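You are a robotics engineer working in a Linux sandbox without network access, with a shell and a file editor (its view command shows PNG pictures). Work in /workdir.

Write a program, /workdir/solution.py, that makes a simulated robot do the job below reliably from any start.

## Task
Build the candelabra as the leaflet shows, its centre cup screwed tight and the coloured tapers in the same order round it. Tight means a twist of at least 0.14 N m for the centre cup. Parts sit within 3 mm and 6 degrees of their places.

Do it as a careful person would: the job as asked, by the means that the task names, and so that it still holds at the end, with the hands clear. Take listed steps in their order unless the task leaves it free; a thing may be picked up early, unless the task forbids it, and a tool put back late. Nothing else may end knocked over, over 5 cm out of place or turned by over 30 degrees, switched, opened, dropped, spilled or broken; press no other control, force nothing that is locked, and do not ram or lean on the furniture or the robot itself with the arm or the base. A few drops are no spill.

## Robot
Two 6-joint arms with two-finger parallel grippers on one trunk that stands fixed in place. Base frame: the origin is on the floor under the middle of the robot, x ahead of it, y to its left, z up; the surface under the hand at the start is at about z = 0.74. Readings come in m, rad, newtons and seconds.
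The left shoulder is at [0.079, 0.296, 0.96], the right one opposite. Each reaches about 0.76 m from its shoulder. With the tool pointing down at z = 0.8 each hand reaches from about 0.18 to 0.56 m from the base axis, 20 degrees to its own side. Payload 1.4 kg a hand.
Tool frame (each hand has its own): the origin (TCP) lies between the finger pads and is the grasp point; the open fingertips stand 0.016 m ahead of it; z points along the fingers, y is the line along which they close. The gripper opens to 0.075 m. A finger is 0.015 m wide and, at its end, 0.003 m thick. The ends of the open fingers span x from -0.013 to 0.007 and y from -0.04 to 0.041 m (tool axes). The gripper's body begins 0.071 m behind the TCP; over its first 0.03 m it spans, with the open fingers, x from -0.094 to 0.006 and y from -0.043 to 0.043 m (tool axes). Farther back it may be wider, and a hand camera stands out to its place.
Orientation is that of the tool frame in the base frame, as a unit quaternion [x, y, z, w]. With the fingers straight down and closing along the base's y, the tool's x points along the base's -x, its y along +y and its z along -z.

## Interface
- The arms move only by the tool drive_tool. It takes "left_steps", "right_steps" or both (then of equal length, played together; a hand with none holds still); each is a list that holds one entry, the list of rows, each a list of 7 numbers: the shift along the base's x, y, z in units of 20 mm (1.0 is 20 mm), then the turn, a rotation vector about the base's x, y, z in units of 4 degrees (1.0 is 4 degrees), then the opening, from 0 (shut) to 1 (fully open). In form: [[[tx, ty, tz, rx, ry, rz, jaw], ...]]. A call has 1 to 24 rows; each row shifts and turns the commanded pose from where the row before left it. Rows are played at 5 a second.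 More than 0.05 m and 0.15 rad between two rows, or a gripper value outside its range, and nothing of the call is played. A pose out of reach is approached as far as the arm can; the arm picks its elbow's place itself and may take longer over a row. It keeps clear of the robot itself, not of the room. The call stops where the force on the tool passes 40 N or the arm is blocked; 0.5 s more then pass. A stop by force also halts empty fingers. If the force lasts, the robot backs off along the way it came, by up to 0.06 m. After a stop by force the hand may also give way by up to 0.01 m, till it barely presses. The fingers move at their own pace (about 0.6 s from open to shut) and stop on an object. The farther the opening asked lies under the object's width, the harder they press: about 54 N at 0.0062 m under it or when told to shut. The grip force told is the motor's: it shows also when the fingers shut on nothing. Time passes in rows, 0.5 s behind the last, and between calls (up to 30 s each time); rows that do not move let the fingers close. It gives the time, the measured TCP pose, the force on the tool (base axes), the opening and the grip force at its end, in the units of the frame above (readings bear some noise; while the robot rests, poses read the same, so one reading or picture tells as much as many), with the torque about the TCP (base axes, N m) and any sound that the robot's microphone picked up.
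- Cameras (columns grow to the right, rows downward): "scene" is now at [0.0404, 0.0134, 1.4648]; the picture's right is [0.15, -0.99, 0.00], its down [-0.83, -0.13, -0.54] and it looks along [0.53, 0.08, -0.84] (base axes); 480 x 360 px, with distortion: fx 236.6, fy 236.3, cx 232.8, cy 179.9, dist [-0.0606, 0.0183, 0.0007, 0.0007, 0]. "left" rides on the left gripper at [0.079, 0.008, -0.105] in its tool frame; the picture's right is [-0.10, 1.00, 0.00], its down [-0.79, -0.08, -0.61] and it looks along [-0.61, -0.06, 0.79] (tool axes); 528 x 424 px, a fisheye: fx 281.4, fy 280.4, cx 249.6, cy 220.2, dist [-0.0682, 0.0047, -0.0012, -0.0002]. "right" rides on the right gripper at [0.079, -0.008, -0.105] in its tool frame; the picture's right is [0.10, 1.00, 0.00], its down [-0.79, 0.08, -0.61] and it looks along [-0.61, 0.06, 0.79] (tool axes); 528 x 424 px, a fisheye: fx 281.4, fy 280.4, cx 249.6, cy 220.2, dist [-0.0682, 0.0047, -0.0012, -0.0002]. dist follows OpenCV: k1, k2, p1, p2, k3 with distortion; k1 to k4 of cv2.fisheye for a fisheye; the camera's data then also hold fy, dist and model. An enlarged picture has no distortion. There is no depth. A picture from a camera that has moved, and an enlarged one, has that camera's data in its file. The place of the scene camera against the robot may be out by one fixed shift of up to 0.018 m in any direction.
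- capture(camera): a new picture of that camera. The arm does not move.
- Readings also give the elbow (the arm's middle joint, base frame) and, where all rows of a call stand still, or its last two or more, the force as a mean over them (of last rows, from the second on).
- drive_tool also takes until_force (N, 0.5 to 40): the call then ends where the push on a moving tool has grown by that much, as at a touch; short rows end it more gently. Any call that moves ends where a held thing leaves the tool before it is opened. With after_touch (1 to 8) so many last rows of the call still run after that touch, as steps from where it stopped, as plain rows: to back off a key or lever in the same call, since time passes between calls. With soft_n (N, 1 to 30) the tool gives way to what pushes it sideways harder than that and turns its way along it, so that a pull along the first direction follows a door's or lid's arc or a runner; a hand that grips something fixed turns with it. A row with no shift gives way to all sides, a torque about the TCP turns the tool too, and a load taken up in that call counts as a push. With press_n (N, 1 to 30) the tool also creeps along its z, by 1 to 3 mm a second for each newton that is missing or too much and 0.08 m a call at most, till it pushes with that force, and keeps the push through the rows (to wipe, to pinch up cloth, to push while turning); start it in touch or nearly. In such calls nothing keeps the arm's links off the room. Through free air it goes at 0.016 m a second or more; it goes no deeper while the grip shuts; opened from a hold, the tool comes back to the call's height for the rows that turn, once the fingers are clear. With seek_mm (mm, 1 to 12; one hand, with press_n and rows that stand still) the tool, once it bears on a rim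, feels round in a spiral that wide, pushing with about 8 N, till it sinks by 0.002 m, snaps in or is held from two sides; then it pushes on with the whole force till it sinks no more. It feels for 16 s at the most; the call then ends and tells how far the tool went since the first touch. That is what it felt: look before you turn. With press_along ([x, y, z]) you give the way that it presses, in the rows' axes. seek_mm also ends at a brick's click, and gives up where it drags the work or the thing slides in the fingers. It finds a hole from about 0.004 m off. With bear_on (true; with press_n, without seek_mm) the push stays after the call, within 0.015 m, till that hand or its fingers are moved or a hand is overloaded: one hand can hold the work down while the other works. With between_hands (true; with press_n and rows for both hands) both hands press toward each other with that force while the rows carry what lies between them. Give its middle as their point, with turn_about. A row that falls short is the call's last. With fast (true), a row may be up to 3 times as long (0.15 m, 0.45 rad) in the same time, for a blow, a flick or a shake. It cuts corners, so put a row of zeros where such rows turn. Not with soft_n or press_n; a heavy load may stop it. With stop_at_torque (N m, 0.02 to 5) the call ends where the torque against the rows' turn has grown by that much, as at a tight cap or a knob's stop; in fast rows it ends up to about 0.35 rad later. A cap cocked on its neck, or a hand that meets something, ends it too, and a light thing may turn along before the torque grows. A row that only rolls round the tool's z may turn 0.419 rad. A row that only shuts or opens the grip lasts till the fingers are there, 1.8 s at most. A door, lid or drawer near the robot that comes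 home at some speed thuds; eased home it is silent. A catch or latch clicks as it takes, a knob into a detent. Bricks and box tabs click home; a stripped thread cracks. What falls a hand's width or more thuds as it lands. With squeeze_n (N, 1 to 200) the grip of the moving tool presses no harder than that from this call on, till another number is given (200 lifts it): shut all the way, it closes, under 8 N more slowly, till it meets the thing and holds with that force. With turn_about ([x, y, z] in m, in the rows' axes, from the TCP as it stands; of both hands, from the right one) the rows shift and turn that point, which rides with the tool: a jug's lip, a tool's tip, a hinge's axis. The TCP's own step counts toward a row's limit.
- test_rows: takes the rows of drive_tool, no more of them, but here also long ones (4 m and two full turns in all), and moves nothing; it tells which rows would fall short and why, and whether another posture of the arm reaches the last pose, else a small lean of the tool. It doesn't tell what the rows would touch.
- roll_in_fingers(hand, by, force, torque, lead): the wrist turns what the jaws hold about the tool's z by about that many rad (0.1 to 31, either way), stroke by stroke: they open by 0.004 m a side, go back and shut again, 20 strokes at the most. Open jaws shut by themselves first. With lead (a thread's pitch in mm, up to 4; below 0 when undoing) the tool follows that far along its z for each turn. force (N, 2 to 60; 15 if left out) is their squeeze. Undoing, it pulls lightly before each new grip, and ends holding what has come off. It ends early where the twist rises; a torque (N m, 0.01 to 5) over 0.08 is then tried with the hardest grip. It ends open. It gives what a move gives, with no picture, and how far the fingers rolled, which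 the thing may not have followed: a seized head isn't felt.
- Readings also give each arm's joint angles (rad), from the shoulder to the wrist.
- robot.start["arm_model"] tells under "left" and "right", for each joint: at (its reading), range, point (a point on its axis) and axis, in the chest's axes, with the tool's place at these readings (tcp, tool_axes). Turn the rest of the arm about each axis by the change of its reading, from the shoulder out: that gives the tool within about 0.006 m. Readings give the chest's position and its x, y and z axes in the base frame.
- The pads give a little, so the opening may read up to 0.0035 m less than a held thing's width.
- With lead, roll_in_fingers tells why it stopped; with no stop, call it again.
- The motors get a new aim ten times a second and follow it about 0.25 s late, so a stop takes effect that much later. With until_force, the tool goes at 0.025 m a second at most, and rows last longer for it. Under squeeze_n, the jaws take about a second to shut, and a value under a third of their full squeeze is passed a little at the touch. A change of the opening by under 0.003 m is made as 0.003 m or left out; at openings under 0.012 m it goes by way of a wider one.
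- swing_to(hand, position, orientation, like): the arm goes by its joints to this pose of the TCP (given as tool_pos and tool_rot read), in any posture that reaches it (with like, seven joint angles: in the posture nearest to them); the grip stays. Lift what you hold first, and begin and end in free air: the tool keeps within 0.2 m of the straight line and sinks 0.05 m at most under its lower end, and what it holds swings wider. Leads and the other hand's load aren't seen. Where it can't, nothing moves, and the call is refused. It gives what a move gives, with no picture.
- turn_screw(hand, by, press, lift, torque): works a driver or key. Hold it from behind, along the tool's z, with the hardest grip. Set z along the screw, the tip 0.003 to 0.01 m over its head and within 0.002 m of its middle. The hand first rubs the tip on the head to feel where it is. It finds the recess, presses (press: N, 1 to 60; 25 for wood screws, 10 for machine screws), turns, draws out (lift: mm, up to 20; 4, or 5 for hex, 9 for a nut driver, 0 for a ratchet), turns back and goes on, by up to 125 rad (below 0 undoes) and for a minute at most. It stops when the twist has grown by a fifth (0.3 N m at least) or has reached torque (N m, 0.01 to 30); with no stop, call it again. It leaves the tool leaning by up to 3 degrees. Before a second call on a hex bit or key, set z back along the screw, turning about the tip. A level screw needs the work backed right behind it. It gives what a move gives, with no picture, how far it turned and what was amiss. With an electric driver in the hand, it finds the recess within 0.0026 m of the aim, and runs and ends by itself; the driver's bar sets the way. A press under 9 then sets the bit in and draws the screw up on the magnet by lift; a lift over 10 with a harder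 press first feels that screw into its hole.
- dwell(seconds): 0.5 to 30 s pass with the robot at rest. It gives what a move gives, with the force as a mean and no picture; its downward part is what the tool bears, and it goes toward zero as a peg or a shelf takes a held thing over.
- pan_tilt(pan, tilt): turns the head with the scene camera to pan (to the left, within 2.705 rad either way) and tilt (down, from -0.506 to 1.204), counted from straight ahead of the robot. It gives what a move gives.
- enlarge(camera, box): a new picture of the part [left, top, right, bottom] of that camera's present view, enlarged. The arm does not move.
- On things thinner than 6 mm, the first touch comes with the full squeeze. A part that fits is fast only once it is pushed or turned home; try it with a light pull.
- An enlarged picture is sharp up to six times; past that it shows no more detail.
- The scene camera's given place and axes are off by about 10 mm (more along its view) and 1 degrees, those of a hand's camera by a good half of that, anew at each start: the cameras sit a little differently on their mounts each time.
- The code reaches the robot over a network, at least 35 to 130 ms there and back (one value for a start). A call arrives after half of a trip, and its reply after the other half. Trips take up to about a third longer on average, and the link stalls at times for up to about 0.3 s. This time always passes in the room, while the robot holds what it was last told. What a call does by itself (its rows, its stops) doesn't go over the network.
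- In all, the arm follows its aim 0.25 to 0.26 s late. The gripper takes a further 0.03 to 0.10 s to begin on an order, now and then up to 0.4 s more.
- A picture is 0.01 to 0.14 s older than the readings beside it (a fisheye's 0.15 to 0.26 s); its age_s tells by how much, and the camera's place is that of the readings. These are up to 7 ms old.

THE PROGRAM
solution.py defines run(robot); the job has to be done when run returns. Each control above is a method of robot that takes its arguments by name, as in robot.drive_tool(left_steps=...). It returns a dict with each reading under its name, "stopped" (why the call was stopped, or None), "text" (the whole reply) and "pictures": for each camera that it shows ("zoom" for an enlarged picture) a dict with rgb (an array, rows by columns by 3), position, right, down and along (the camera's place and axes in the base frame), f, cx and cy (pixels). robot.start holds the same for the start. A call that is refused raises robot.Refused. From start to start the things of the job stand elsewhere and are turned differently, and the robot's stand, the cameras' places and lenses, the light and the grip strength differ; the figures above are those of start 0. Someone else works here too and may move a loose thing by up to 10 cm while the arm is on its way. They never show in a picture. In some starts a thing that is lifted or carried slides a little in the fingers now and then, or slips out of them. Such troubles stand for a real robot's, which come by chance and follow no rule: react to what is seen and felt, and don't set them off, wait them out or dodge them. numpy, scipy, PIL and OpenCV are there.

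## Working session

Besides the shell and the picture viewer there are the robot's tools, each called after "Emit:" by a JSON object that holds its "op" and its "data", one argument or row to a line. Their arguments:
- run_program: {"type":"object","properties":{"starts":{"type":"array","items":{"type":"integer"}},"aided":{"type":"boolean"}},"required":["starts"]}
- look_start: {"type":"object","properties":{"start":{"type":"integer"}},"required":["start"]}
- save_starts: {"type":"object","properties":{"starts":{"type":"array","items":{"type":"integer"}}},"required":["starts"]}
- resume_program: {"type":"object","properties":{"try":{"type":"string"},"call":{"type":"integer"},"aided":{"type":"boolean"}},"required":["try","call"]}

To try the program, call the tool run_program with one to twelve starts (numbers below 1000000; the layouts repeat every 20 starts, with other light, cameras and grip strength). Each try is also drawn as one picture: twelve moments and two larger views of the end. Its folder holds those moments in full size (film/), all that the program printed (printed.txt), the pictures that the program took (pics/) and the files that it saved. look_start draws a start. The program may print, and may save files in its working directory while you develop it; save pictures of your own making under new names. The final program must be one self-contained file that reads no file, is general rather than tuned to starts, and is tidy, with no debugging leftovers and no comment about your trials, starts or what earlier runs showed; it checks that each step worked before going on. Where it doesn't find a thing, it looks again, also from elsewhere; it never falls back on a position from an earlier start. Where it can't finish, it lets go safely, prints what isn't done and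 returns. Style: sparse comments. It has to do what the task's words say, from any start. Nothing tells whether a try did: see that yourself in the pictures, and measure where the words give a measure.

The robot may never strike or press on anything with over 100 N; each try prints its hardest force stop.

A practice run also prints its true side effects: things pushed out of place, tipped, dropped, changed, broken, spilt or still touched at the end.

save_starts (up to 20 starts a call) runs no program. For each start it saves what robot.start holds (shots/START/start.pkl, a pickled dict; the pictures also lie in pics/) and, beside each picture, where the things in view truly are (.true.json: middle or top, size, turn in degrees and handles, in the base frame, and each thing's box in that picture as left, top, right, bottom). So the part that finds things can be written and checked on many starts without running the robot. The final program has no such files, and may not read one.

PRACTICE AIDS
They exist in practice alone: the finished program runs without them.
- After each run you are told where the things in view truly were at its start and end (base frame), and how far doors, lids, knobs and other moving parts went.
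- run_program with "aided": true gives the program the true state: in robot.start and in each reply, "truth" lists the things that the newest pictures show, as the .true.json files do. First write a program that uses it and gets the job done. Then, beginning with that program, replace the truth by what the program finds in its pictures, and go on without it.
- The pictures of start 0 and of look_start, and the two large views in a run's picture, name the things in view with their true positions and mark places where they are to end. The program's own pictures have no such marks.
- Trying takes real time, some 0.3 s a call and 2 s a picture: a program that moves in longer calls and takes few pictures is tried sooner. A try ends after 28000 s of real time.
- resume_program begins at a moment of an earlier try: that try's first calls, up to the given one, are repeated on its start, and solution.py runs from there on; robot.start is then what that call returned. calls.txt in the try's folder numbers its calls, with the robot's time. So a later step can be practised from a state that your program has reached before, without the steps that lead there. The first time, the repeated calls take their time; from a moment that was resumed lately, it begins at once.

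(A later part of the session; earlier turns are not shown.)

```bash
cd /workdir; cat src/10_geom.py src/20_shape.py src/40_parts.py
```

```text
"""Builds the candelabra of the leaflet: arms, centre cup, drip dishes, tapers."""
import functools
import itertools
import math

import cv2
import numpy as np
from scipy.optimize import linear_sum_assignment
from scipy.sparse.csgraph import dijkstra
from scipy.spatial import ConvexHull
from scipy.spatial.transform import Rotation

cv2.setNumThreads(1)

MM = 0.001
DEG = math.pi / 180
TABLE = 0.74
BOARD = TABLE + 8 * MM
EX, EY, UP = np.eye(3)
HANDS = ("left", "right")


class Failed(Exception):
    """A step did not work."""


# ---------------------------------------------------------------- geometry

def norm(v):
    return float(np.linalg.norm(v))


def unit(v):
    v = np.asarray(v, float)
    return v / (np.linalg.norm(v, axis=-1, keepdims=True) + 1e-12)


def wrap(angle, period=2 * math.pi):
    return (angle + period / 2) % period - period / 2


def bearing(v):
    return math.atan2(v[1], v[0])


def heading(angle):
    return np.array([math.cos(angle), math.sin(angle), 0.0])


def skew(v):
    return np.array([[0, -v[2], v[1]], [v[2], 0, -v[0]], [-v[1], v[0], 0]])


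def rot(v):
    return cv2.Rodrigues(np.asarray(v, float))[0]


def log_rot(R):
    axis = np.array([R[2, 1] - R[1, 2], R[0, 2] - R[2, 0], R[1, 0] - R[0, 1]]) / 2
    sine, cosine = norm(axis), (np.trace(R) - 1) / 2
    if cosine < -0.99:
        return Rotation.from_matrix(R).as_rotvec()
    return axis * (math.atan2(sine, cosine) / sine if sine > 1e-9 else 1.0)


def align(a, b):
    """The least rotation that takes direction a to direction b."""
    axis = np.cross(a, b)
    return rot(unit(axis) * math.atan2(norm(axis), np.dot(a, b)))


def pose(R=None, p=(0, 0, 0)):
    T = np.eye(4)
    if R is not None:
        T[:3, :3] = R
    T[:3, 3] = p
    return T


def inv(T):
    return pose(T[:3, :3].T, -T[:3, :3].T @ T[:3, 3])


def apply(T, points):
    return np.asarray(points, float) @ T[:3, :3].T + T[:3, 3]


def shifted(T, by):
    T = np.array(T)
    T[..., :3, 3] += by
    return T


def backed(T, by):
    """A hand's pose, drawn back along its fingers."""
    return shifted(T, -by * T[..., :3, 2])


def levelled(T, z):
    return pose(rot(bearing(T[:3, 0]) * UP), (*T[:2, 3], z))


def nudged(T, step):
    return pose(rot(step[3:]) @ T[:3, :3], T[:3, 3] + step[:3])


def between(A, B):
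    """The shift and turn, in base axes, from pose A to pose B."""
    return np.r_[B[:3, 3] - A[:3, 3], log_rot(B[:3, :3] @ A[:3, :3].T)]


def turned_about(T, point, R):
    return pose(R @ T[:3, :3], point + R @ (T[:3, 3] - point))


def tilt_of(T):
    return math.acos(min(1.0, max(-1.0, T[2, 2])))


def tool_axes(yaw, pitch):
    """Fingers down, leaning by pitch toward yaw, closing along a level line."""
    return rot(yaw * UP) @ rot(-pitch * EY) @ np.diag([-1.0, 1.0, -1.0])


class Picture:
    """A picture, and the pose of its camera on the body that carries it."""

    def __init__(self, data, carrier, mount):
        self.rgb = np.asarray(data["rgb"])
        self.height, self.width = self.rgb.shape[:2]
        self.f = np.array([data["f"], data.get("fy", data["f"])])
        self.centre = np.array([data["cx"], data["cy"]])
        self.model, self.dist = data.get("model"), data.get("dist")
        self.carrier, self.mount = carrier, mount
        self.layers = {}

    @staticmethod
    def stated_pose(data):
        axes = np.array([data["right"], data["down"], data["along"]], float).T
        return pose(Rotation.from_matrix(axes).as_matrix(), data["position"])

    @property
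    def T(self):
        return self.carrier.T @ self.mount

    def to_pixels(self, c):
        x = c[..., :2] / np.maximum(c[..., 2:], 1e-3)
        if self.model == "fisheye":
            r = np.hypot(c[..., :1], c[..., 1:2]) + 1e-12
            angle = np.arctan2(r, c[..., 2:])
            x = c[..., :2] / r * angle * (1 + self.dist[0] * angle ** 2 + self.dist[1] * angle ** 4)
        elif self.model:
            r2 = (x ** 2).sum(-1, keepdims=True)
            x = x * (1 + self.dist[0] * r2 + self.dist[1] * r2 ** 2)
        return x * self.f + self.centre

    def project(self, points):
        return self.to_pixels(apply(inv(self.T), points))

    def rays(self, pixels):
        bent = (np.asarray(pixels, float) - self.centre) / self.f
        x = bent
        for _ in range(6 if self.model else 0):
            r2 = (x ** 2).sum(-1, keepdims=True)
            x = bent / (1 + self.dist[0] * r2 + self.dist[1] * r2 ** 2)
        return unit(np.concatenate([x, np.ones_like(x[..., :1])], -1)) @ self.T[:3, :3].T

    def on_level(self, pixels, z):
        rays, eye = self.rays(pixels), self.T[:3, 3]
        return eye + rays * (z - eye[2]) / np.minimum(rays[..., 2:], -0.05)

    def holds(self, pixels, margin=0):
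        return ((pixels >= margin) & (pixels <= np.array([self.width, self.height]) - 1 - margin)).all(-1)

    def smooth(self):
        if "smooth" not in self.layers:
            self.layers["smooth"] = cv2.GaussianBlur(self.rgb.astype(np.float32), (0, 0), 0.7)
        return self.layers["smooth"]


def sample(image, pixels):
    pixels = np.asarray(pixels, np.float32)
    grid = pixels.reshape(len(pixels), -1, 2)
    values = cv2.remap(image, grid, None, cv2.INTER_LINEAR, borderMode=cv2.BORDER_REPLICATE)
    return values.reshape(pixels.shape[:-1] + image.shape[2:])
# ---------------------------------------------------------------- shapes

OUTLINE, CREASE, HOLE, FAINT = range(4)


class Shape:
    """Turned profiles, convex blocks and a bent tube, with the edges they show a camera."""

    def __init__(self, tint=None, spacing=1.5 * MM):
        self.tint, self.spacing = tint, spacing
        self.cones, self.blocks, self.tube, self.pieces = np.zeros((0, 6)), [], None, []
        self.fixed = np.zeros((0, 7))
        self.solids = []

    def path(self, points, kind, closed=False):
        """An edge; a hole lies to its left."""
        points = np.asarray(points, float)
        points = np.vstack([points, points[:1]]) if closed else points
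        along = np.r_[0, np.cumsum(np.linalg.norm(np.diff(points, axis=0), axis=1))]
        count = max(2, int(along[-1] / self.spacing))
        at = (np.arange(count) + 0.5) * along[-1] / count
        i = np.searchsorted(along, at) - 1
        tangents = unit(points[i + 1] - points[i])
        places = points[i] + tangents * (at - along[i])[:, None]
        self.fixed = np.vstack([self.fixed, np.c_[places, tangents, np.full(count, kind)]])
        return self

    def circle(self, r, z, kind, x=0.0, lobes=0, depth=0.0):
        a = np.linspace(0, 2 * math.pi, 192, endpoint=False)
        r = r - depth * np.abs(np.sin(lobes * a / 2))
        return self.path(np.c_[x + r * np.cos(a), r * np.sin(a), np.full(len(a), z)], kind, True)

    def turned(self, profile, x=0.0, creases=(), plain=()):
        """A profile of (radius, height) points in mm; plain ones give no edges."""
        profile = np.array(profile, float) * MM
        a = np.linspace(0, 2 * math.pi, 20, endpoint=False)
        rings = [np.c_[x + r * np.cos(a), r * np.sin(a), np.full(20, z)] for r, z in profile]
        for i, (r, z) in enumerate(profile):
            if r > 0 and i not in plain:
                self.circle(r, z, CREASE if i in creases else OUTLINE, x)
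            if i:
                r0, z0 = profile[i - 1]
                limb = not (i in plain and i - 1 in plain)
                self.cones = np.vstack([self.cones, [x, r0, z0, r, z, limb]])
                if abs(z - z0) > 0.4 * MM:
                    self.pieces.append(np.vstack(rings[i - 1:i + 1]))
        return self

    def block(self, corners, kind=OUTLINE):
        corners = np.asarray(corners, float)
        hull = ConvexHull(corners)
        self.blocks.append(np.unique(hull.equations.round(6), axis=0))
        self.pieces.append(corners)
        for i, face in enumerate(hull.simplices if kind is not None else ()):
            for k, j in enumerate(hull.neighbors[i]):
                if j > i and hull.equations[i, :3] @ hull.equations[j, :3] < 0.97:
                    self.path(corners[np.delete(face, k)], kind)
        return self

    def box(self, low, high, kind=OUTLINE):
        return self.block(np.array(list(itertools.product(*zip(low, high)))) * MM, kind)

    def bent(self, points, radius):
        self.tube = (np.asarray(points, float), radius)
        cube = unit(np.array([c for c in itertools.product((-1, 0, 1), repeat=3) if any(c)])) * radius
        self.pieces += [np.vstack([a + cube, b + cube]) for a, b in zip(points, points[1:])]
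        return self

    def rod(self, a, b, radius):
        """A cylinder, in mm, for others to keep clear of."""
        a, b = np.array(a) * MM, np.array(b) * MM
        self.solids.append((pose(align(UP, unit(b - a)), (a + b) / 2), np.array([0, 0, norm(b - a) / 2]), radius * MM))
        return self

    def slab(self, low, high):
        """A box, in mm, for others to keep clear of."""
        low, high = np.array(low) * MM, np.array(high) * MM
        self.solids.append((pose(None, (low + high) / 2), (high - low) / 2, 0.0))
        return self

    def done(self):
        self.hull = np.vstack(self.pieces)
        self.hull = self.hull[ConvexHull(self.hull).vertices]
        self.middle = (self.hull.min(0) + self.hull.max(0)) / 2
        self.radius = np.linalg.norm(self.hull - self.middle, axis=1).max() * 1.02
        return self

    def edges(self, eye):
        """Rows of place, tangent and kind, for an eye given in the shape's frame."""
        rows = [self.fixed]
        for x, r0, z0, r1, z1, limb in self.cones:
            if not limb or abs(z1 - z0) < 1.2 * MM:
                continue
            cosine = (r0 + (r1 - r0) * (eye[2] - z0) / (z1 - z0)) / math.hypot(eye[0] - x, eye[1])
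            if abs(cosine) >= 1:
                continue
            count = max(1, int(math.hypot(r1 - r0, z1 - z0) / self.spacing))
            share = ((np.arange(count) + 0.5) / count)[:, None]
            for side in (-1, 1):
                out = heading(math.atan2(eye[1], eye[0] - x) + side * math.acos(cosine))
                a, b = x * EX + r0 * out + z0 * UP, x * EX + r1 * out + z1 * UP
                rows.append(np.c_[a + share * (b - a), np.tile(np.r_[unit(b - a), OUTLINE], (count, 1))])
        if self.tube:
            points, radius = self.tube
            steps = np.diff(points, axis=0)
            places = np.vstack([points[:-1] + share * steps for share in (0.17, 0.5, 0.83)])
            tangents = np.tile(unit(steps), (3, 1))
            out = unit(np.cross(tangents, places - eye)) * radius
            rows += [np.c_[places + side * out, tangents, np.full(len(out), OUTLINE)] for side in (-1, 1)]
        return np.vstack(rows)

    def depth(self, eye, rays):
        """How far each ray from the eye goes till it meets the shape."""
        found = np.full(len(rays), np.inf)
        to_middle = self.middle - eye
        near = to_middle @ to_middle - (rays @ to_middle) ** 2 < self.radius ** 2
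        d = rays[near]
        if not len(d):
            return found
        hits = []
        with np.errstate(all="ignore"):
            if len(self.cones):
                x, r0, z0, r1, z1, _ = self.cones.T
                z1 = np.where(abs(z1 - z0) < 1e-5, z0 + 1e-5, z1)
                slope = (r1 - r0) / (z1 - z0)
                r_eye, dz = r0 + slope * (eye[2] - z0), d[:, 2:]
                a = (d[:, :2] ** 2).sum(1, keepdims=True) - (slope * dz) ** 2
                b = d[:, :1] * (eye[0] - x) + d[:, 1:2] * eye[1] - r_eye * slope * dz
                root = np.sqrt(b * b - a * ((eye[0] - x) ** 2 + eye[1] ** 2 - r_eye ** 2))
                for t in ((root - b) / a, (-root - b) / a):
                    z = eye[2] + t * dz
                    hits.append(np.where(((z - z0) * (z - z1) <= 0) & (t > 0), t, np.inf).min(1))
            for planes in self.blocks:
                rate = d @ planes[:, :3].T
                t = -(planes[:, :3] @ eye + planes[:, 3]) / rate
                enter, leave = np.where(rate < 0, t, 0).max(1), np.where(rate > 0, t, np.inf).min(1)
                hits.append(np.where(enter < leave, enter, np.inf))
            if self.tube:
                points, radius = self.tube
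                a, step = points[:-1] - eye, np.diff(points, axis=0)
                da, ds = d @ a.T, d @ step.T
                aa, a_s, ss = (a * a).sum(1), (a * step).sum(1), (step * step).sum(1)
                share = np.clip((da * ds - a_s) / (ss - ds * ds + 1e-12), 0, 1)
                t = da + share * ds
                inside = radius ** 2 - (aa + 2 * share * a_s + share * share * ss - t * t)
                hits.append(np.where(inside > 0, t - np.sqrt(inside), np.inf).min(1))
        found[near] = np.min(hits, axis=0)
        return found


class Body:
    """A thing with a pose in the base frame; one that sits on another has its seat there."""

    def __init__(self, name, shape, T, doubt=None, on=None, seat=None):
        self.name, self.shape, self.T, self.doubt = name, shape, T, doubt
        self.on, self.seat, self.match = on, seat, 0.0

    @property
    def p(self):
        return self.T[:3, 3]

    def point(self, local):
        return apply(self.T, local)

    def middle(self):
        return self.point(self.shape.middle)


def skin(pieces, spacing):
    """Points spread over the surfaces of convex pieces."""
    corners, rest = [], []
    for piece in pieces:
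        hull = ConvexHull(piece)
        corners.append(piece[hull.vertices])
        a, b = piece[hull.simplices.ravel()], piece[np.roll(hull.simplices, 1, 1).ravel()]
        count = int(np.linalg.norm(a - b, axis=1).max() / spacing) + 2
        rest += [a + share * (b - a) for share in np.linspace(0, 1, count + 1)[1:-1]]
    points = np.vstack(corners + rest)
    return points[np.unique(np.floor(points / spacing), axis=0, return_index=True)[1]]
# ---------------------------------------------------------------- the parts (sizes in mm)

WAX = {"white": (195, 198, 180), "blue": (40, 60, 133), "pink": (185, 105, 128),
       "orange": (189, 85, 17), "yellow": (196, 139, 8), "teal": (26, 111, 106)}
HUB_TOP, SOCKET_OUT, SOCKET_HALF, STUD_TOP = 87.6, 20.0, 5.0, 108.1
TENON, BLOCK_TOP, ARM_LENGTH = 20.0, 9.7, 88.5
ARM_CUP_TOP, CENTRE_CUP_TOP, CUP_WALL, CUP_DEPTH = 45.1, 60.0, 19.4, 18.0
DISH_HEIGHT, DISH_RADIUS, TAPER_RADIUS = 12.2, 27.6, 10.3


def with_cup(shape, lower, top, x=0.0):
    """Adds a flanged candle cup on top of the lower profile."""
    flange, count = top - CUP_WALL, len(lower)
    profile = [(17.9, flange - 3.7), (18.4, flange - 3.3), (18.4, flange), (14.2, flange), (13.45, top - 0.6),
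               (12.85, top), (11.3, top), (10.8, top - 0.5), (10.8, top - CUP_DEPTH), (0, top - CUP_DEPTH)]
    shape.turned(lower + profile, x * MM, plain=[count + i for i in (3, 6, 7, 8)])
    shape.circle(10.8 * MM, (top - 0.4) * MM, HOLE, x * MM)
    return shape.rod((x, 0, flange), (x, 0, top), 14).rod((x, 0, flange - 6), (x, 0, flange), 18.4)


def arm_shape():
    shape = Shape(brass_tint)
    levels = ((4.65, 0), (4.65, 1 - TENON), (3.65, -TENON))
    shape.block(np.array([(a * w, b * w, z) for a in (-1, 1) for b in (-1, 1) for w, z in levels]) * MM)
    shape.box((-4.3, -4.68, 0), (16, 4.68, BLOCK_TOP))
    bends = [(14, 5.45), (22, 4.3), (30, 3.3), (39, 0.9), (49, -2.4), (59, -5.3), (68, -5.8), (76, -3.4),
             (82.7, 1.2), (86.7, 8), (89, 18)]
    tube = np.array([(x, 0, z) for x, z in bends])
    shape.bent(tube * MM, 3.53 * MM)
    for a, b in ((0, 2), (2, 6), (6, 8), (8, 10)):
        shape.rod(tube[a], tube[b], 4.3)
    shape.slab((-4.7, -4.7, 0), (16, 4.7, BLOCK_TOP)).slab((-4.7, -4.7, -TENON), (4.7, 4.7, 0))
    return with_cup(shape, [(0, 17), (5, 17)], ARM_CUP_TOP, ARM_LENGTH).done()


def centre_cup_shape():
    shape = Shape(brass_tint).rod((0, 0, 0), (0, 0, 11), 26).rod((0, 0, 11), (0, 0, 35), 8.5)
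    return with_cup(shape, [(0, 0), (26, 0), (26, 8.2), (8.3, 14), (8.3, 32)], CENTRE_CUP_TOP).done()


def foot_shape():
    shape = Shape(brass_tint)
    shape.turned([(26, 24.4), (25, 24.9), (10, 34.4), (10, 40), (14, 50), (14, 63.7), (32.1, 63.7),
                  (32.1, HUB_TOP), (9, HUB_TOP), (9, 98.1), (3.4, 98.1), (3.4, STUD_TOP - 0.7), (2.7, STUD_TOP),
                  (0, STUD_TOP)], creases=(7, 9), plain=(1, 2, 3, 4, 5, 8, 10))
    square = np.array([(1, 1, 0), (-1, 1, 0), (-1, -1, 0), (1, -1, 0)]) * SOCKET_HALF * MM
    for k in range(5):
        shape.path(apply(socket_pose(k), square), HOLE, True)
    shape.circle(72 * MM, 24.5 * MM, FAINT)
    for low, high, radius in ((0, 25, 75), (25, 64, 20), (64, HUB_TOP, 32.3), (HUB_TOP, 98, 9), (98, STUD_TOP, 3.5)):
        shape.rod((0, 0, low), (0, 0, high), radius)
    return shape.done()


def socket_pose(k):
    return pose(rot(k * 72 * DEG * UP)) @ pose(None, np.array([SOCKET_OUT, 0, HUB_TOP]) * MM)


def dish_shape():
    """Its wall mirrors what is near, so only the hole and the rim give edges."""
    shape = Shape(black_tint)
    shape.turned([(14.4, 0), (26.3, 0), (DISH_RADIUS, DISH_HEIGHT), (25, DISH_HEIGHT), (24.3, 1.4), (14.4, 1.4), (14.4, 0)],
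                 plain=(1, 2, 3, 4, 6))
    shape.circle(DISH_RADIUS * MM, DISH_HEIGHT * MM, CREASE).circle(25 * MM, DISH_HEIGHT * MM, HOLE)
    return shape.rod((0, 0, 0), (0, 0, DISH_HEIGHT), DISH_RADIUS).done()


def taper_shape(colour):
    shape = Shape(wax_tint(colour))
    shape.turned([(0, 0), (9.3, 0), (TAPER_RADIUS, 1.5), (10.1, 58.5), (9.2, 97), (1.7, 106.4), (0, 106.4)])
    return shape.rod((0, 0, 0), (0, 0, 102), TAPER_RADIUS).rod((0, 0, 102), (0, 0, 116), 3).done()


def board_shape(half, low, high):
    """A board with a block on it that holds parts."""
    shape = Shape(wood_tint, 3 * MM).box((-half[0], -half[1], 0), (*half, 8)).box(low, high, CREASE)
    shape.half = np.array(half) * MM
    return shape.slab(low, high).done()


# Sections of a finger: z, the two x, the inner face, the outer face at each x.
FINGER = np.array([(16, 4.6, -5.6, 0.2, 2.9, 0.8), (4, 6.8, -14.5, -0.2, 3.3, 3.4), (-10, 6.2, -26.5, 0.2, 6.8, 5.5),
                   (-25, 6.6, -37.9, 0.7, 10.8, 11), (-42, 6.4, -51.1, 1.2, 19, 19.5),
                   (-58, 7, -88, 3.4, 22.5, 24), (-71, 5.5, -92.3, 3.4, 23.4, 23)])


def finger_sections(width, side):
    return np.array([[(x, side * (width / 2 + y), z) for x, y in ((x0, inner), (x0, out0), (x1, out1), (x1, inner))]
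                     for z, x0, x1, inner, out0, out1 in FINGER]) * MM


@functools.lru_cache(None)
def gripper_shape(width):
    shape = Shape(black_tint, 2 * MM)
    for side in (-1, 1):
        sections = finger_sections(width, side)
        shape.path(sections[0], OUTLINE, True)
        for a, b in zip(sections, sections[1:]):
            shape.block(np.vstack([a, b]), None)
            for k in range(4):
                shape.path([a[k], b[k]], OUTLINE)
    shape.box((-94, -43, -101), (6, 43, -71), None)
    shape.turned([(0, -101), (32, -101), (32, -290), (0, -290)], -44 * MM, plain=range(4))
    return shape.slab((-94, -62, -101), (6, 62, 16)).slab((-130, -45, -290), (92, 45, -90)).done()


@functools.lru_cache(None)
def gripper_skin(width):
    """Groups of points that stand for the gripper when it keeps clear of things."""
    groups = []
    for side in (-1, 1):
        sections = finger_sections(width, side)
        pieces = [np.vstack(pair) for pair in zip(sections, sections[1:])]
        groups += [np.vstack([sections[0], skin(pieces[:3], 7 * MM)]), skin(pieces[3:], 15 * MM)]
    boxes = [((-94, -45, -101), (6, 45, -71)), ((-125, -40, -290), (-10, 40, -200)), ((-80, -34, -200), (-10, 34, -101)),
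             ((-12, -16, -125), (66, 16, -105)), ((62, -25, -125), (97, 25, -88))]
    corners = [np.array(list(itertools.product(*zip(low, high)))) * MM for low, high in boxes]
    return groups + [skin([c], size * MM) for c, size in zip(corners, (18, 35, 25, 18, 16))]


ARM, CENTRE_CUP, FOOT, DISH = arm_shape(), centre_cup_shape(), foot_shape(), dish_shape()
TAPERS = {name: taper_shape(colour) for name, colour in WAX.items()}
RACK = board_shape((132.4, 108.2), (-124.5, -35.5, 8), (124.5, -5.7, 29.7))
TRAY = board_shape((142.5, 123.8), (34.4, -94.4, 8), (134.2, 94.4, 23.3))
```

```bash
cd /workdir; cat src/30_fit.py
```

```text
# ---------------------------------------------------------------- fitting shapes to pictures

def brass_tint(rgb):
    r, g, b = rgb[..., 0], rgb[..., 1], rgb[..., 2]
    return np.clip(5.0 * ((0.5 * r + 0.5 * np.minimum(g, r) - b) / (r + g + b + 45) - 0.06), 0, 1.3)


def black_tint(rgb):
    high, low = rgb.max(-1), rgb.min(-1)
    return np.clip(1.35 - (high - low) / 28 - np.maximum(high - 170, 0) / 90, 0, 1)


def wood_tint(rgb):
    return np.clip(0.4 + 6 * (rgb[..., 0] - rgb[..., 1]) / (rgb.sum(-1) + 45), 0, 1)


def wax_tint(colour):
    wanted = (np.array(colour, np.float32) + 5) / (sum(colour) + 15)

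    def tint(rgb):
        share = (rgb + 5) / (rgb.sum(-1, keepdims=True) + 15)
        return np.clip(1.15 - 5 * np.linalg.norm(share - wanted, axis=-1), 0, 1)
    return tint


def greenish(rgb):
    return (rgb[..., 1] > 1.03 * rgb[..., 0]) & (rgb[..., 1] > 1.05 * rgb[..., 2])


def colour_gain(rgb):
    """What makes the green of the table the same for each camera."""
    green = rgb[greenish(cv2.blur(rgb, (5, 5))) & (rgb[..., 1] > 60)]
    return np.array([112, 145, 119]) / np.median(green, axis=0) if len(green) > 2000 else np.ones(3)


def darkness(rgb):
    return -0.55 * np.log(rgb.sum(-1) + 60)


def slopes_of(picture, tint):
    """Where a tint rises in a picture, at half size, as vectors of length under one."""
    if tint not in picture.layers:
        small = cv2.resize(picture.rgb, None, fx=0.5, fy=0.5, interpolation=cv2.INTER_AREA)
        level = cv2.GaussianBlur(tint(small.astype(np.float32)).astype(np.float32), (0, 0), 1.3)
        field = np.dstack(np.gradient(level)[::-1])
        field /= np.linalg.norm(field, axis=-1, keepdims=True) + 0.035
        field[[0, -1]] = field[:, [0, -1]] = 0
        picture.layers[tint] = field
    return picture.layers[tint]


def peaks_of(score, count, apart):
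    top = np.argwhere(score >= cv2.dilate(score, np.ones((apart, apart), np.uint8)))
    return top[np.argsort(-score[tuple(top.T)])[:count]]


class Tie:
    """What is believed of a body's pose, on its own or relative to another body."""

    def __init__(self, body, spread, on=None, T=None):
        self.body, self.on = body, on
        self.T = T if T is not None else body.T.copy() if on is None else inv(on.T) @ body.T
        spread = np.asarray(spread, float)
        self.weight = np.diag(spread ** -2.0) if spread.ndim == 1 else np.linalg.inv(spread)

    def linear(self):
        """The error in the believed pose's axes, and how it grows with each body's nudge."""
        believed = self.T if self.on is None else self.on.T @ self.T
        back = np.kron(np.eye(2), believed[:3, :3].T)
        slopes = {self.body: back}
        if self.on is not None:
            lever = np.eye(6)
            lever[:3, 3:] = -skew(self.body.p - self.on.p)
            slopes[self.on] = -back @ lever
        return back @ between(believed, self.body.T), slopes


def spread(shift, turn):
    """Standard deviations along and about x, y and z, from mm and degrees."""
    return np.r_[np.ones(3) * shift * MM, np.ones(3) * turn * DEG]


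class Edges:
    """The edges of one body that a picture should show."""

    def __init__(self, picture, body, others, most=420):
        self.picture, self.body = picture, body
        eye = picture.T[:3, 3]
        rows = body.shape.edges(apply(inv(body.T), eye))
        self.local, self.tangent, self.kind = rows[:, :3], rows[:, 3:6], rows[:, 6]
        self.side = np.zeros(len(rows))
        pixels, normals, seen_from = self.view()
        self.keep(picture.holds(pixels, 4) & (seen_from[:, 2] > 0.03))
        self.keep(np.arange(len(self.local)) % (len(self.local) // (3 * most) + 1) == 0)
        pixels, normals, seen_from = self.view()
        distance = np.linalg.norm(seen_from, axis=1)
        close = np.maximum(0.35 * MM * picture.f[0] / distance, 0.5)[:, None]
        probes = pixels + normals * np.array([-close, close, -close - 2.2, close + 2.2])
        rays = picture.rays(probes.reshape(-1, 2))
        bodies = [body] + [b for b in others if b is not body]
        depths = np.array([b.shape.depth(apply(inv(b.T), eye), rays @ b.T[:3, :3]) for b in bodies])
        depths = depths.reshape(len(bodies), 4, -1)
        first = depths.min(0)
        owner = np.where(np.isfinite(first), depths.argmin(0), -1)
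        covered = (owner[2:] > 0) & (first[2:] < distance - 3 * MM)
        visible = (first[:2].max(0) > distance - 1.5 * MM) & ~covered.any(0)
        own = owner == 0
        border = (own[0] != own[1]) & (own[0] == own[2]) & (own[1] == own[3])
        alike = np.array([b.shape.tint is body.shape.tint for b in bodies] + [False])
        against_other = ~alike[np.where(own[2], owner[3], owner[2])]
        self.side = np.where(border & against_other & (self.kind != FAINT), np.where(own[0], -1.0, 1.0), 0.0)
        step = np.abs(np.minimum(first[0], 9) - np.minimum(first[1], 9)) > 8 * MM
        inner = own[2] & own[3] & ((self.kind != OUTLINE) | step)
        self.keep(visible & (border | inner | (self.kind == FAINT)))
        self.keep(np.arange(len(self.local)) % (len(self.local) // most + 1) == 0)
        self.offsets = self.strengths = None

    def keep(self, which):
        self.local, self.tangent = self.local[which], self.tangent[which]
        self.kind, self.side = self.kind[which], self.side[which]

    def view(self):
        to_camera = inv(self.picture.T) @ self.body.T
        c = apply(to_camera, self.local)
        pixels = self.picture.to_pixels(c)
        along = unit(self.picture.to_pixels(c + 1e-4 * self.tangent @ to_camera[:3, :3].T) - pixels)
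        return pixels, np.c_[along[:, 1], -along[:, 0]], c

    def response(self, reach):
        """How much each step across each edge looks like that edge."""
        pixels, normals, _ = self.view()
        steps = np.arange(-reach - 4, reach + 5)
        lines = pixels[:, None] + steps[:, None] * normals[:, None]
        along = np.c_[-normals[:, 1], normals[:, 0]][:, None]
        strips = [sample(self.picture.smooth(), lines + k * along) for k in (-1.2, 1.2)]
        colour = (strips[0] + strips[1]) / 2
        return pixels, normals, self.likeness(colour, self.picture.holds(lines[:, 3:-3], 1))

    def likeness(self, colour, inside):
        change = np.linalg.norm(colour[:, 4:-2] - colour[:, 2:-4], axis=-1)
        strength = change / (change + 22)
        tint = self.body.shape.tint(colour)
        rise = (tint[:, 6:] + tint[:, 5:-1] - tint[:, 1:-5] - tint[:, :-6]) / 2
        fitting = np.where(self.side[:, None] == 0, 0.6, np.clip(0.35 + 2.2 * self.side[:, None] * rise, 0.06, 1))
        light = colour.sum(-1)
        darkens = (light[:, 1:-5] - light[:, 5:-1]) / (light[:, 1:-5] + light[:, 5:-1] + 30)
        fitting = np.where(self.kind[:, None] == HOLE, np.clip(0.2 + 3.5 * darkens, 0.03, 1.2), fitting)
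        return change, strength * fitting * inside

    def search(self, reach):
        """Keeps the three likeliest places of each edge."""
        self.pixels, self.normals, (change, score) = self.response(reach)
        before, at, after = change[:, :-2], change[:, 1:-1], change[:, 2:]
        peaks = np.where((at >= before) & (at > after), score[:, 1:-1], 0)
        fine = np.clip((before - after) / (2 * np.minimum(before - 2 * at + after, -1e-6)), -0.5, 0.5)
        places = np.arange(-reach, reach + 1) + fine
        best = np.argsort(-peaks * np.exp(-0.5 * (places / reach) ** 2), axis=1)[:, :3]
        self.offsets = np.take_along_axis(places, best, 1)
        self.strengths = np.take_along_axis(peaks, best, 1)

    def votes(self, shifts):
        """How well the edges fit the picture under each shift, given in double pixels."""
        pixels, normals, _ = self.view()
        total = np.zeros(shifts.shape[:-1], np.float32)
        for tint, sign in ((self.body.shape.tint, self.side), (darkness, 1.0 * (self.kind == HOLE))):
            used = np.flatnonzero(sign)[::len(sign) // 130 + 1]
            if len(used):
                field = slopes_of(self.picture, tint)
                at = np.rint((pixels[used] - 0.5) / 2).astype(int)[:, None, None] + shifts
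                met = field[np.clip(at[..., 1], 0, len(field) - 1), np.clip(at[..., 0], 0, field.shape[1] - 1)]
                way = (normals[used] * sign[used, None]).astype(np.float32)[:, None, None]
                total += (np.maximum((met * way).sum(-1), 0) ** 2).sum(0) * (len(sign) // 130 + 1)
        return total

    def linear(self, width):
        """Residuals in pixels, their weights, and how they follow a shift of each point."""
        pixels, _, c = self.view()
        gaps = self.offsets - ((pixels - self.pixels) * self.normals).sum(1, keepdims=True)
        odds = self.strengths ** 2 * np.exp(-0.5 * (gaps / width) ** 2)
        total = odds.sum(1) + 1e-12
        weight = total / (total + 0.06)
        nf = self.normals * self.picture.f
        slope = np.c_[nf, -(nf * c[:, :2]).sum(1) / c[:, 2]] / c[:, 2:]
        return (odds * gaps).sum(1) / total, weight, slope @ self.picture.T[:3, :3].T


class Fit:
    """Moves the tied bodies till their edges lie on those in the pictures."""

    def __init__(self, pictures, shown, ties, hiding=()):
        self.pictures, self.shown, self.ties = pictures, list(shown), ties
        self.others = self.shown + [b for b in hiding if b not in self.shown]
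        self.free = list(dict.fromkeys(tie.body for tie in ties))
        self.slot = {b: slice(6 * i, 6 * i + 6) for i, b in enumerate(self.free)}
        self.edges, self.covariance, self.strain = [], None, 0.0

    def trace(self, most=420):
        pairs = [(p, b) for p in self.pictures for b in self.shown if in_sight(p, b)]
        edges = [Edges(p, b, [o for o in self.others if in_sight(p, o)], most) for p, b in pairs]
        self.edges = [e for e in edges if len(e.local) > 3]

    def rows(self, picture, seen, points, slope):
        J = np.zeros((len(slope), 6 * len(self.free)))
        for body, sign in ((seen, 1), (picture.carrier, -1)):
            if body in self.slot:
                J[:, self.slot[body]] += sign * np.c_[slope, np.cross(points - body.p, slope)]
        return J

    def normal_equations(self, width, noise):
        size = 6 * len(self.free)
        H, g, self.strain = np.zeros((size, size)), np.zeros(size), 0.0
        for tie in self.ties:
            error, slopes = tie.linear()
            J = np.zeros((6, size))
            for body, slope in slopes.items():
                if body in self.slot:
                    J[:, self.slot[body]] = slope
            H += J.T @ tie.weight @ J
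            g -= J.T @ tie.weight @ error
            self.strain += error @ tie.weight @ error
        for edges in self.edges:
            gaps, weight, slope = edges.linear(width)
            J = self.rows(edges.picture, edges.body, edges.body.point(edges.local), slope)
            weight = weight / (1.3 * noise ** 2 + (0.25 * MM) ** 2 * (slope ** 2).sum(1))
            H += J.T @ (J * weight[:, None])
            g += J.T @ (weight * gaps)
        return H, g

    def descend(self, width, noise):
        for _ in range(3):
            H, g = self.normal_equations(width, noise)
            step = np.linalg.solve(H, g)
            for body in self.free:
                body.T = nudged(body.T, step[self.slot[body]])
        self.covariance = np.linalg.inv(H)

    def refine(self, widths=(5, 3, 1.8, 1.1, 0.8), most=420):
        for i, width in enumerate(widths):
            if i % 2 == 0:
                self.trace(most)
            for edges in self.edges:
                edges.search(int(2.2 * width + 2))
            self.descend(width, width)
        self.grade()
        return self

    def poses(self):
        return [b.T.copy() for b in self.free]

    def restore(self, poses):
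        for body, T in zip(self.free, poses):
            body.T = T.copy()

    def merit(self):
        return self.match - 0.002 * self.strain

    def slack(self, picture, body, point):
        """How many pixels a point of a body may be off, going by the ties alone."""
        self.edges = []
        slope = picture.T[:3, :2].T * picture.f[0] / norm(point - picture.T[:3, 3])
        J = self.rows(picture, body, point, slope)
        return math.sqrt(np.diag(J @ np.linalg.solve(self.normal_equations(1, 1)[0], J.T)).max())

    def seek(self, picture, group, reach, tries=3):
        """Looks for a group of bodies up to reach pixels from where they are believed to be."""
        self.trace(260)
        wanted = [e for e in self.edges if e.picture is picture and e.body in group]
        if not wanted:
            return self
        steps = np.arange(-int(reach / 2), int(reach / 2) + 1)
        shifts = np.dstack(np.meshgrid(steps, steps))
        score = sum(e.votes(shifts) for e in wanted) * np.exp(-0.9 * (shifts ** 2).sum(-1) / reach ** 2)
        peaks = peaks_of(score.astype(np.float32), tries, 7)
        peaks = [k for k in peaks if score[tuple(k)] >= 0.72 * score[tuple(peaks[0])]]
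        start, results = self.poses(), []
        for peak in peaks:
            self.restore(start)
            self.edges = wanted
            for edges in wanted:
                edges.pixels, edges.normals, _ = edges.view()
                edges.offsets = edges.normals @ (2.0 * shifts[tuple(peak)])[:, None]
                edges.strengths = np.full(edges.offsets.shape, 1.0)
            self.descend(reach, 8)
            self.refine((5, 3, 1.6), 200)
            results.append((self.merit(), self.poses()))
        self.restore(max(results, key=lambda r: r[0])[1])
        return self

    def grade(self):
        """Gives each body the share of its edges that were found in place."""
        self.found, self.sought = dict.fromkeys(self.shown, 0.0), dict.fromkeys(self.shown, 0)
        for edges in self.edges:
            self.found[edges.body] += edges.linear(1.0)[1].sum()
            self.sought[edges.body] += len(edges.local)
        for body in self.shown:
            body.match = self.found[body] / (self.sought[body] + 5)
        self.match = sum(self.found.values()) / (sum(self.sought.values()) + 5)

    def spread_of(self, body, on=None):
        """The covariance of a body's pose in its own axes, alone or relative to another."""
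        J = np.zeros((6, 6 * len(self.free)))
        for b, slope in Tie(body, np.ones(6), on).linear()[1].items():
            if b in self.slot:
                J[:, self.slot[b]] = slope
        return J @ self.covariance @ J.T


def in_sight(picture, body):
    c = apply(inv(picture.T), body.middle())
    if c[2] < 0.02:
        return c[2] > -body.shape.radius and norm(c) < 2 * body.shape.radius
    size = 1.3 * picture.f[0] * body.shape.radius * norm(c) / c[2] ** 2
    return bool(picture.holds(picture.to_pixels(c), -size))
```

```bash
cd /workdir; cat src/50_hand.py
```

```text
# ---------------------------------------------------------------- arms

class Chain:
    """The six moving joints of an arm; all methods take one posture or a stack of them."""

    REST = np.array([0, 0, 90, 90, 90, 0]) * DEG

    def __init__(self, model, chest):
        self.moving = [i for i, (low, high) in enumerate(model["range"]) if high > low]
        self.low, self.high = np.array(model["range"])[self.moving].T
        self.zero = np.array(model["at"])[self.moving]
        self.points = apply(chest, np.array(model["point"])[self.moving])
        self.axes = unit(np.array(model["axis"])[self.moving]) @ chest[:3, :3].T
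        self.tool = chest @ pose(Rotation.from_matrix(np.array(model["tool_axes"]).T).as_matrix(), model["tcp"])
        self.tool, self.points, self.axes = self.links(self.REST)
        self.zero = self.REST
        self.base = self.points[0] * (1, 1, 0)
        self.wrist = np.r_[self.points[5, :2], self.points[4, 2]]

    def links(self, q):
        """The tool's pose, and a point and the axis of each joint."""
        angles = (np.asarray(q) - self.zero)[..., None, None]
        T, points, axes = np.broadcast_to(np.eye(4), angles.shape[:-3] + (4, 4)), [], []
        for i, (point, axis) in enumerate(zip(self.points, self.axes)):
            points.append(T[..., :3, :3] @ point + T[..., :3, 3])
            axes.append(T[..., :3, :3] @ axis)
            twist = np.zeros((4, 4))
            twist[:3] = np.c_[skew(axis), np.cross(point, axis)]
            angle = angles[..., i, :, :]
            T = T @ (np.eye(4) + np.sin(angle) * twist + (1 - np.cos(angle)) * (twist @ twist))
        return T @ self.tool, np.stack(points, -2), np.stack(axes, -2)

    def place(self, q):
        return self.links(q)[0]

    def jacobian(self, q):
        T, points, axes = self.links(q)
        return np.c_[np.cross(axes, T[:3, 3] - points), axes].T

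    def solve(self, T):
        """The joint angles for a pose, and how much room they leave (negative: out of reach)."""
        T = T @ inv(self.tool)
        wrist = T[..., :3, :3] @ self.wrist + T[..., :3, 3] - self.base
        swing = np.arctan2(wrist[..., 1], wrist[..., 0])
        cos, sin = np.cos(swing)[..., None], np.sin(swing)[..., None]
        out, across = cos * T[..., 0, :3] + sin * T[..., 1, :3], cos * T[..., 1, :3] - sin * T[..., 0, :3]
        pitch = np.arctan2(out[..., 2], T[..., 2, 2])
        lean, roll = -np.arcsin(np.clip(across[..., 2], -1, 1)), np.arctan2(across[..., 0], across[..., 1])
        shoulder, elbow, knuckle, centre = (np.vstack([self.points[1:4], self.wrist]) - self.base) @ (1, 0, 1j)
        span = np.hypot(wrist[..., 0], wrist[..., 1]) + 1j * wrist[..., 2] - shoulder
        span = span - (centre - knuckle) * np.exp(-1j * pitch)
        upper, fore = elbow - shoulder, knuckle - elbow
        cosine = (abs(span) ** 2 - abs(upper) ** 2 - abs(fore) ** 2) / (2 * abs(upper) * abs(fore))
        bend = np.arccos(np.clip(cosine, -1, 1))
        second = np.angle(fore / upper) + bend
        first = -np.angle(span / (upper + fore * np.exp(-1j * second)))
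        q = self.REST + np.stack([swing * self.axes[0, 2], first, second, wrap(pitch - first - second),
                                  lean * self.axes[4, 0], roll * self.axes[5, 2]], -1)
        room = np.minimum(q - self.low, self.high - q).min(-1)
        return q, np.minimum(np.minimum(room, (0.93 - cosine) * 1.5), 1.25 - abs(lean))

    def loads(self, q):
        """The torque that the arm's own weight puts on each joint."""
        T, points, axes = self.links(q)
        masses = [(1.3, 1, (points[..., 1, :] + points[..., 2, :]) / 2),
                  (1.0, 2, (points[..., 2, :] + points[..., 3, :]) / 2), (0.4, 3, points[..., 4, :]),
                  (0.9, 5, T[..., :3, :3] @ (-0.035, 0, -0.12) + T[..., :3, 3])]
        torque = 0
        for mass, last, centre in masses:
            moment = np.cross(centre[..., None, :] - points, -9.81 * mass * UP)
            torque = torque + (moment * axes).sum(-1) * (np.arange(6) <= last)
        return torque


class Link:
    """The calls to the robot, and its newest readings."""

    def __init__(self, robot):
        self.robot, self.readings = robot, dict(robot.start)
        self.gains = {camera: colour_gain(data["rgb"]) for camera, data in robot.start["pictures"].items()}

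    def call(self, name, **arguments):
        try:
            reply = getattr(self.robot, name)(**arguments)
        except self.robot.Refused as refusal:
            raise Failed(f"{name} was refused: {refusal}") from None
        self.readings.update(reply)
        return reply

    def enlarge(self, camera, box):
        data = self.call("enlarge", camera=camera, box=[int(round(v)) for v in box])["pictures"]["zoom"]
        return {**data, "rgb": np.clip(data["rgb"] * self.gains[camera], 0, 255).astype(np.uint8)}

    def close_up(self, camera, view, points, margin, least):
        """An enlarged picture's data that shows the points; view is the camera's whole picture."""
        pixels = view.project(points)
        whole = np.array([view.width, view.height], float)
        low, high = np.clip(pixels.min(0) - margin, 0, whole), np.clip(pixels.max(0) + margin, 0, whole)
        size = whole * min(1.0, max(((high - low) / whole).max(), least))
        corner = np.clip((low + high - size) / 2, 0, whole - size)
        return self.enlarge(camera, np.r_[corner, corner + size])


class Hand:
    """One arm and its gripper. Poses are where the hand truly is, as far as pictures have told."""

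    # The error's terms: joint offsets, give per unit of load, a shift of the base, a passing remainder.
    USUAL = np.zeros(21)
    DOUBT = np.r_[np.full(6, 0.02), 0, 0.004, 0.006, 0.03, 0.03, 0.03, np.full(3, 8 * MM), spread(2, 0.5)]
    PLAY = np.array([3.3, 10, 8, 6, 6.5, 6]) * 1e-3
    JOINT_SETS = np.array(list(itertools.product((0, 1), repeat=6)))

    def __init__(self, link, side):
        self.link, self.side = link, side
        start = link.readings
        chest = pose(Rotation.from_matrix(np.array(start["chest axes"]).T).as_matrix(), start["chest position"])
        self.chain = Chain(start["arm_model"][side], chest)
        self.error, self.doubt = self.USUAL.copy(), np.diag(self.DOUBT ** 2)
        self.play, self.lag = self.PLAY.copy(), np.zeros(6)
        self.body, self.held, self.jaw = Body(side, None, np.eye(4)), None, 1.0
        self.q = self.joints()
        self.update()
        data = start["pictures"][side]
        self.view = Picture(data, self.body, inv(self.chain.place(self.q)) @ Picture.stated_pose(data))

    def reading(self, name):
        return self.link.readings[f"{self.side}_{name}"]

    @property
    def T(self):
        return self.body.T

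    @property
    def width(self):
        return self.reading("gripper_width")

    def joints(self):
        """The joint readings, made finer by those of the tool's pose."""
        q = np.array(self.reading("joint angles"))[self.chain.moving]
        read = pose(Rotation.from_quat(self.reading("tool_rot")).as_matrix(), self.reading("tool_pos"))
        weight = np.repeat([5e3, 1e3], 3)
        A = np.vstack([self.chain.jacobian(q) * weight[:, None], 1.6e3 * np.eye(6)])
        return q + np.linalg.lstsq(A, np.r_[between(self.chain.place(q), read) * weight, np.zeros(6)], rcond=None)[0]

    def bent_by(self, q):
        return self.error[:6] + self.error[6:12] * self.chain.loads(q)

    def place(self, q):
        T = self.chain.place(q + self.bent_by(q))
        T[..., :3, :3] = rot(self.error[18:]) @ T[..., :3, :3]
        T[..., :3, 3] += self.error[12:15] + self.error[15:18]
        return T

    def solve(self, T):
        T = np.array(T)
        T[..., :3, :3] = rot(-self.error[18:]) @ T[..., :3, :3]
        T[..., :3, 3] -= self.error[12:15] + self.error[15:18]
        true, _ = self.chain.solve(T)
        q = true - self.bent_by(true - self.bent_by(true))
        return q, np.minimum(self.chain.solve(T)[1], self.chain.solve(self.chain.place(q))[1])

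    def slopes(self):
        J = self.chain.jacobian(self.q + self.bent_by(self.q))
        return np.c_[J, J * self.chain.loads(self.q), np.eye(6, 3), np.eye(6)]

    def tie(self):
        H = np.kron(np.eye(2), self.T[:3, :3].T) @ self.slopes()
        return Tie(self.body, H @ self.doubt @ H.T + np.diag(spread(0.3, 0.1) ** 2))

    def learn(self, covariance):
        """Takes up the pose that a fit has given the hand's body."""
        seen, H = self.T.copy(), self.slopes()
        expected = H @ self.doubt @ H.T
        gain = self.doubt @ H.T @ np.linalg.inv(expected)
        for _ in range(3):
            self.error += gain @ between(self.place(self.q), seen)
        self.doubt += gain @ (covariance - expected) @ gain.T
        if self.held:
            self.held.seat = inv(seen) @ self.held.T
        self.update()

    def update(self):
        q = self.joints()
        kept = np.r_[np.ones(15), np.full(6, math.exp(-0.01 - norm(q - self.q) / 0.8))]
        self.q, self.error = q, self.error * kept
        self.doubt = self.doubt * np.outer(kept, kept) + np.diag((1 - kept ** 2) * self.DOUBT ** 2)
        self.body.T, self.body.shape = self.place(q), gripper_shape(round(self.width / MM * 2) / 2)
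        if self.held:
            self.held.T = self.T @ self.held.seat

    def picture(self, points, margin=14):
        data = self.link.close_up(self.side, self.view, points, margin, 0.4)
        return Picture(data, self.body, self.view.mount)

    def calibrate(self):
        """Finds how the camera sits on the hand, by a picture of the open fingers."""
        picture = self.picture(self.body.point(np.vstack([finger_sections(75, s)[:4, 0] for s in (-1, 1)])), 45)
        camera = picture.carrier = Body("camera", None, self.T.copy())
        fit = Fit([picture], [self.body], [Tie(camera, spread(5, 0.45))])
        fit.seek(picture, [self.body], 50).refine((8, 5, 3, 2, 1.2, 1))
        if fit.match < 0.5:
            raise Failed(f"the {self.side} camera does not show the fingers")
        self.view.mount = inv(self.T) @ picture.T

    def send(self, aims, still=0, **options):
        """Commands the motors through a list of postures, one row each."""
        start, before = self.q + self.lag, self.q
        poses = self.chain.place(np.vstack([start] + list(aims) + [aims[-1]] * still))
        scale = np.repeat([20 * MM, 4 * DEG], 3)
        rows = [[float(v) for v in between(a, b) / scale] + [self.jaw] for a, b in zip(poses, poses[1:])]
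        for i in range(0, len(rows), 24):
            stopped = self.link.call("drive_tool", **{f"{self.side}_steps": [rows[i:i + 24]]}, **options)["stopped"]
            if stopped:
                break
        self.update()
        self.lag = np.zeros(6) if stopped else aims[-1] - self.q
        if stopped:
            raise Failed(f"the {self.side} arm was stopped: {stopped}")
        return self.q - before

    def follow(self, path, step=0.035, free=True, still=0):
        """Moves through the postures, commanding each joint ahead by what its friction takes."""
        path = np.vstack([self.q, path])
        fine = np.vstack([np.linspace(a, b, 12, endpoint=False) for a, b in zip(path, path[1:])] + [path[-1]])
        poses = self.chain.place(fine)
        moves = np.array([between(a, b) for a, b in zip(poses, poses[1:])]).reshape(-1, 2, 3)
        rows = np.r_[0, np.cumsum((np.linalg.norm(moves, axis=2) / (step, min(4 * step, 0.115))).max(1))]
        at = np.linspace(0, rows[-1], max(1, math.ceil(rows[-1])) + 1)
        postures = np.array([np.interp(at, rows, joint) for joint in fine.T]).T
        lag, anchor, aims = self.lag, self.q, []
        for q in postures[1:]:
            moving = abs(q - anchor) > 1e-3
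            lag, anchor = np.where(moving, np.sign(q - anchor) * self.play, lag), np.where(moving, q, anchor)
            aims.append(q + lag)
        turning = lag * self.lag < -0.8 * self.play ** 2
        moved = self.send(aims, still)
        if free:
            beyond = np.clip(np.sign(lag) * self.lag - self.play, -8e-3, 8e-3) * turning * (norm(moved) < 0.1)
            self.play = np.clip(self.play + 0.12 * beyond, 0.4 * self.PLAY, 2 * self.PLAY)
            slid = (np.sign(lag) * moved > 8e-4) | (abs(postures - self.q).max(0) > 0.03)
            self.lag = np.where(slid, np.sign(lag) * self.play, np.clip(self.lag, 5e-4 - self.play, self.play - 5e-4))

    def line(self, goal, step=0.015, free=True, still=0):
        """Moves the hand straight to a pose."""
        way = between(self.T, goal)
        count = int(max(norm(way[:3]) / 0.015, norm(way[3:]) / 0.1)) + 1
        q, room = self.solve([nudged(self.T, way * share) for share in np.linspace(0, 1, count + 1)[1:]])
        if room.min() < -0.04:
            raise Failed(f"the {self.side} hand can't reach there")
        self.follow(np.clip(q, self.chain.low, self.chain.high), step, free, still)

    def misfit(self, goal, point):
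        return np.r_[apply(goal, point) - self.body.point(point), between(self.T, goal)[3:]]

    def nudge(self, goal, point, slack, free=True):
        """A short move toward a pose, by the joints that promise to land best: one that turns back lands worse."""
        J = self.chain.jacobian(self.q + self.bent_by(self.q))
        J[:3] -= skew(self.T[:3, :3] @ point) @ J[3:]
        A, wanted = J / slack[:, None] * self.JOINT_SETS[:, None], self.misfit(goal, point) / slack
        worth = np.linalg.norm(A, axis=1)
        normal = A.transpose(0, 2, 1) @ A + np.eye(6) * (0.002 * worth[:, None] ** 2 + 1)
        steps = np.linalg.solve(normal, (wanted @ A)[..., None])[..., 0]
        scatter = np.where(np.sign(steps) * self.lag > 0.6 * self.play, 8e-4, 0.35 * self.play) + 0.04 * abs(steps)
        cost = (((A @ steps[..., None])[..., 0] - wanted) ** 2 + (scatter * worth) ** 2).sum(1)
        step = steps[1 + cost[1:].argmin()]
        self.follow([self.q + np.where(abs(step) > 4e-4, np.sign(step) * np.maximum(abs(step), 1.1e-3), 0)], 0.005, free, 1)

    def settle(self, goal, point, slack, tries=6):
        """Moves to a pose, and corrects till a point that rides on the hand is in place within the slack."""
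        if norm(self.misfit(goal, point)[:3]) > 7 * MM:
            self.line(goal, 0.01, still=1)
        for _ in range(tries):
            if np.linalg.norm((self.misfit(goal, point) / slack).reshape(2, 3), axis=1).max() < 1:
                break
            self.nudge(goal, point, slack)

    def relax(self):
        """Takes back whatever the motors are commanded beyond where they are."""
        self.send([self.q + np.clip(self.lag, -0.3 * self.play, 0.3 * self.play)])

    def open_to(self, width, squeeze=None):
        self.jaw = float(np.clip(width / 0.075, 0, 1))
        options = {"squeeze_n": squeeze} if squeeze else {}
        self.send([self.q + self.lag], **options)
```

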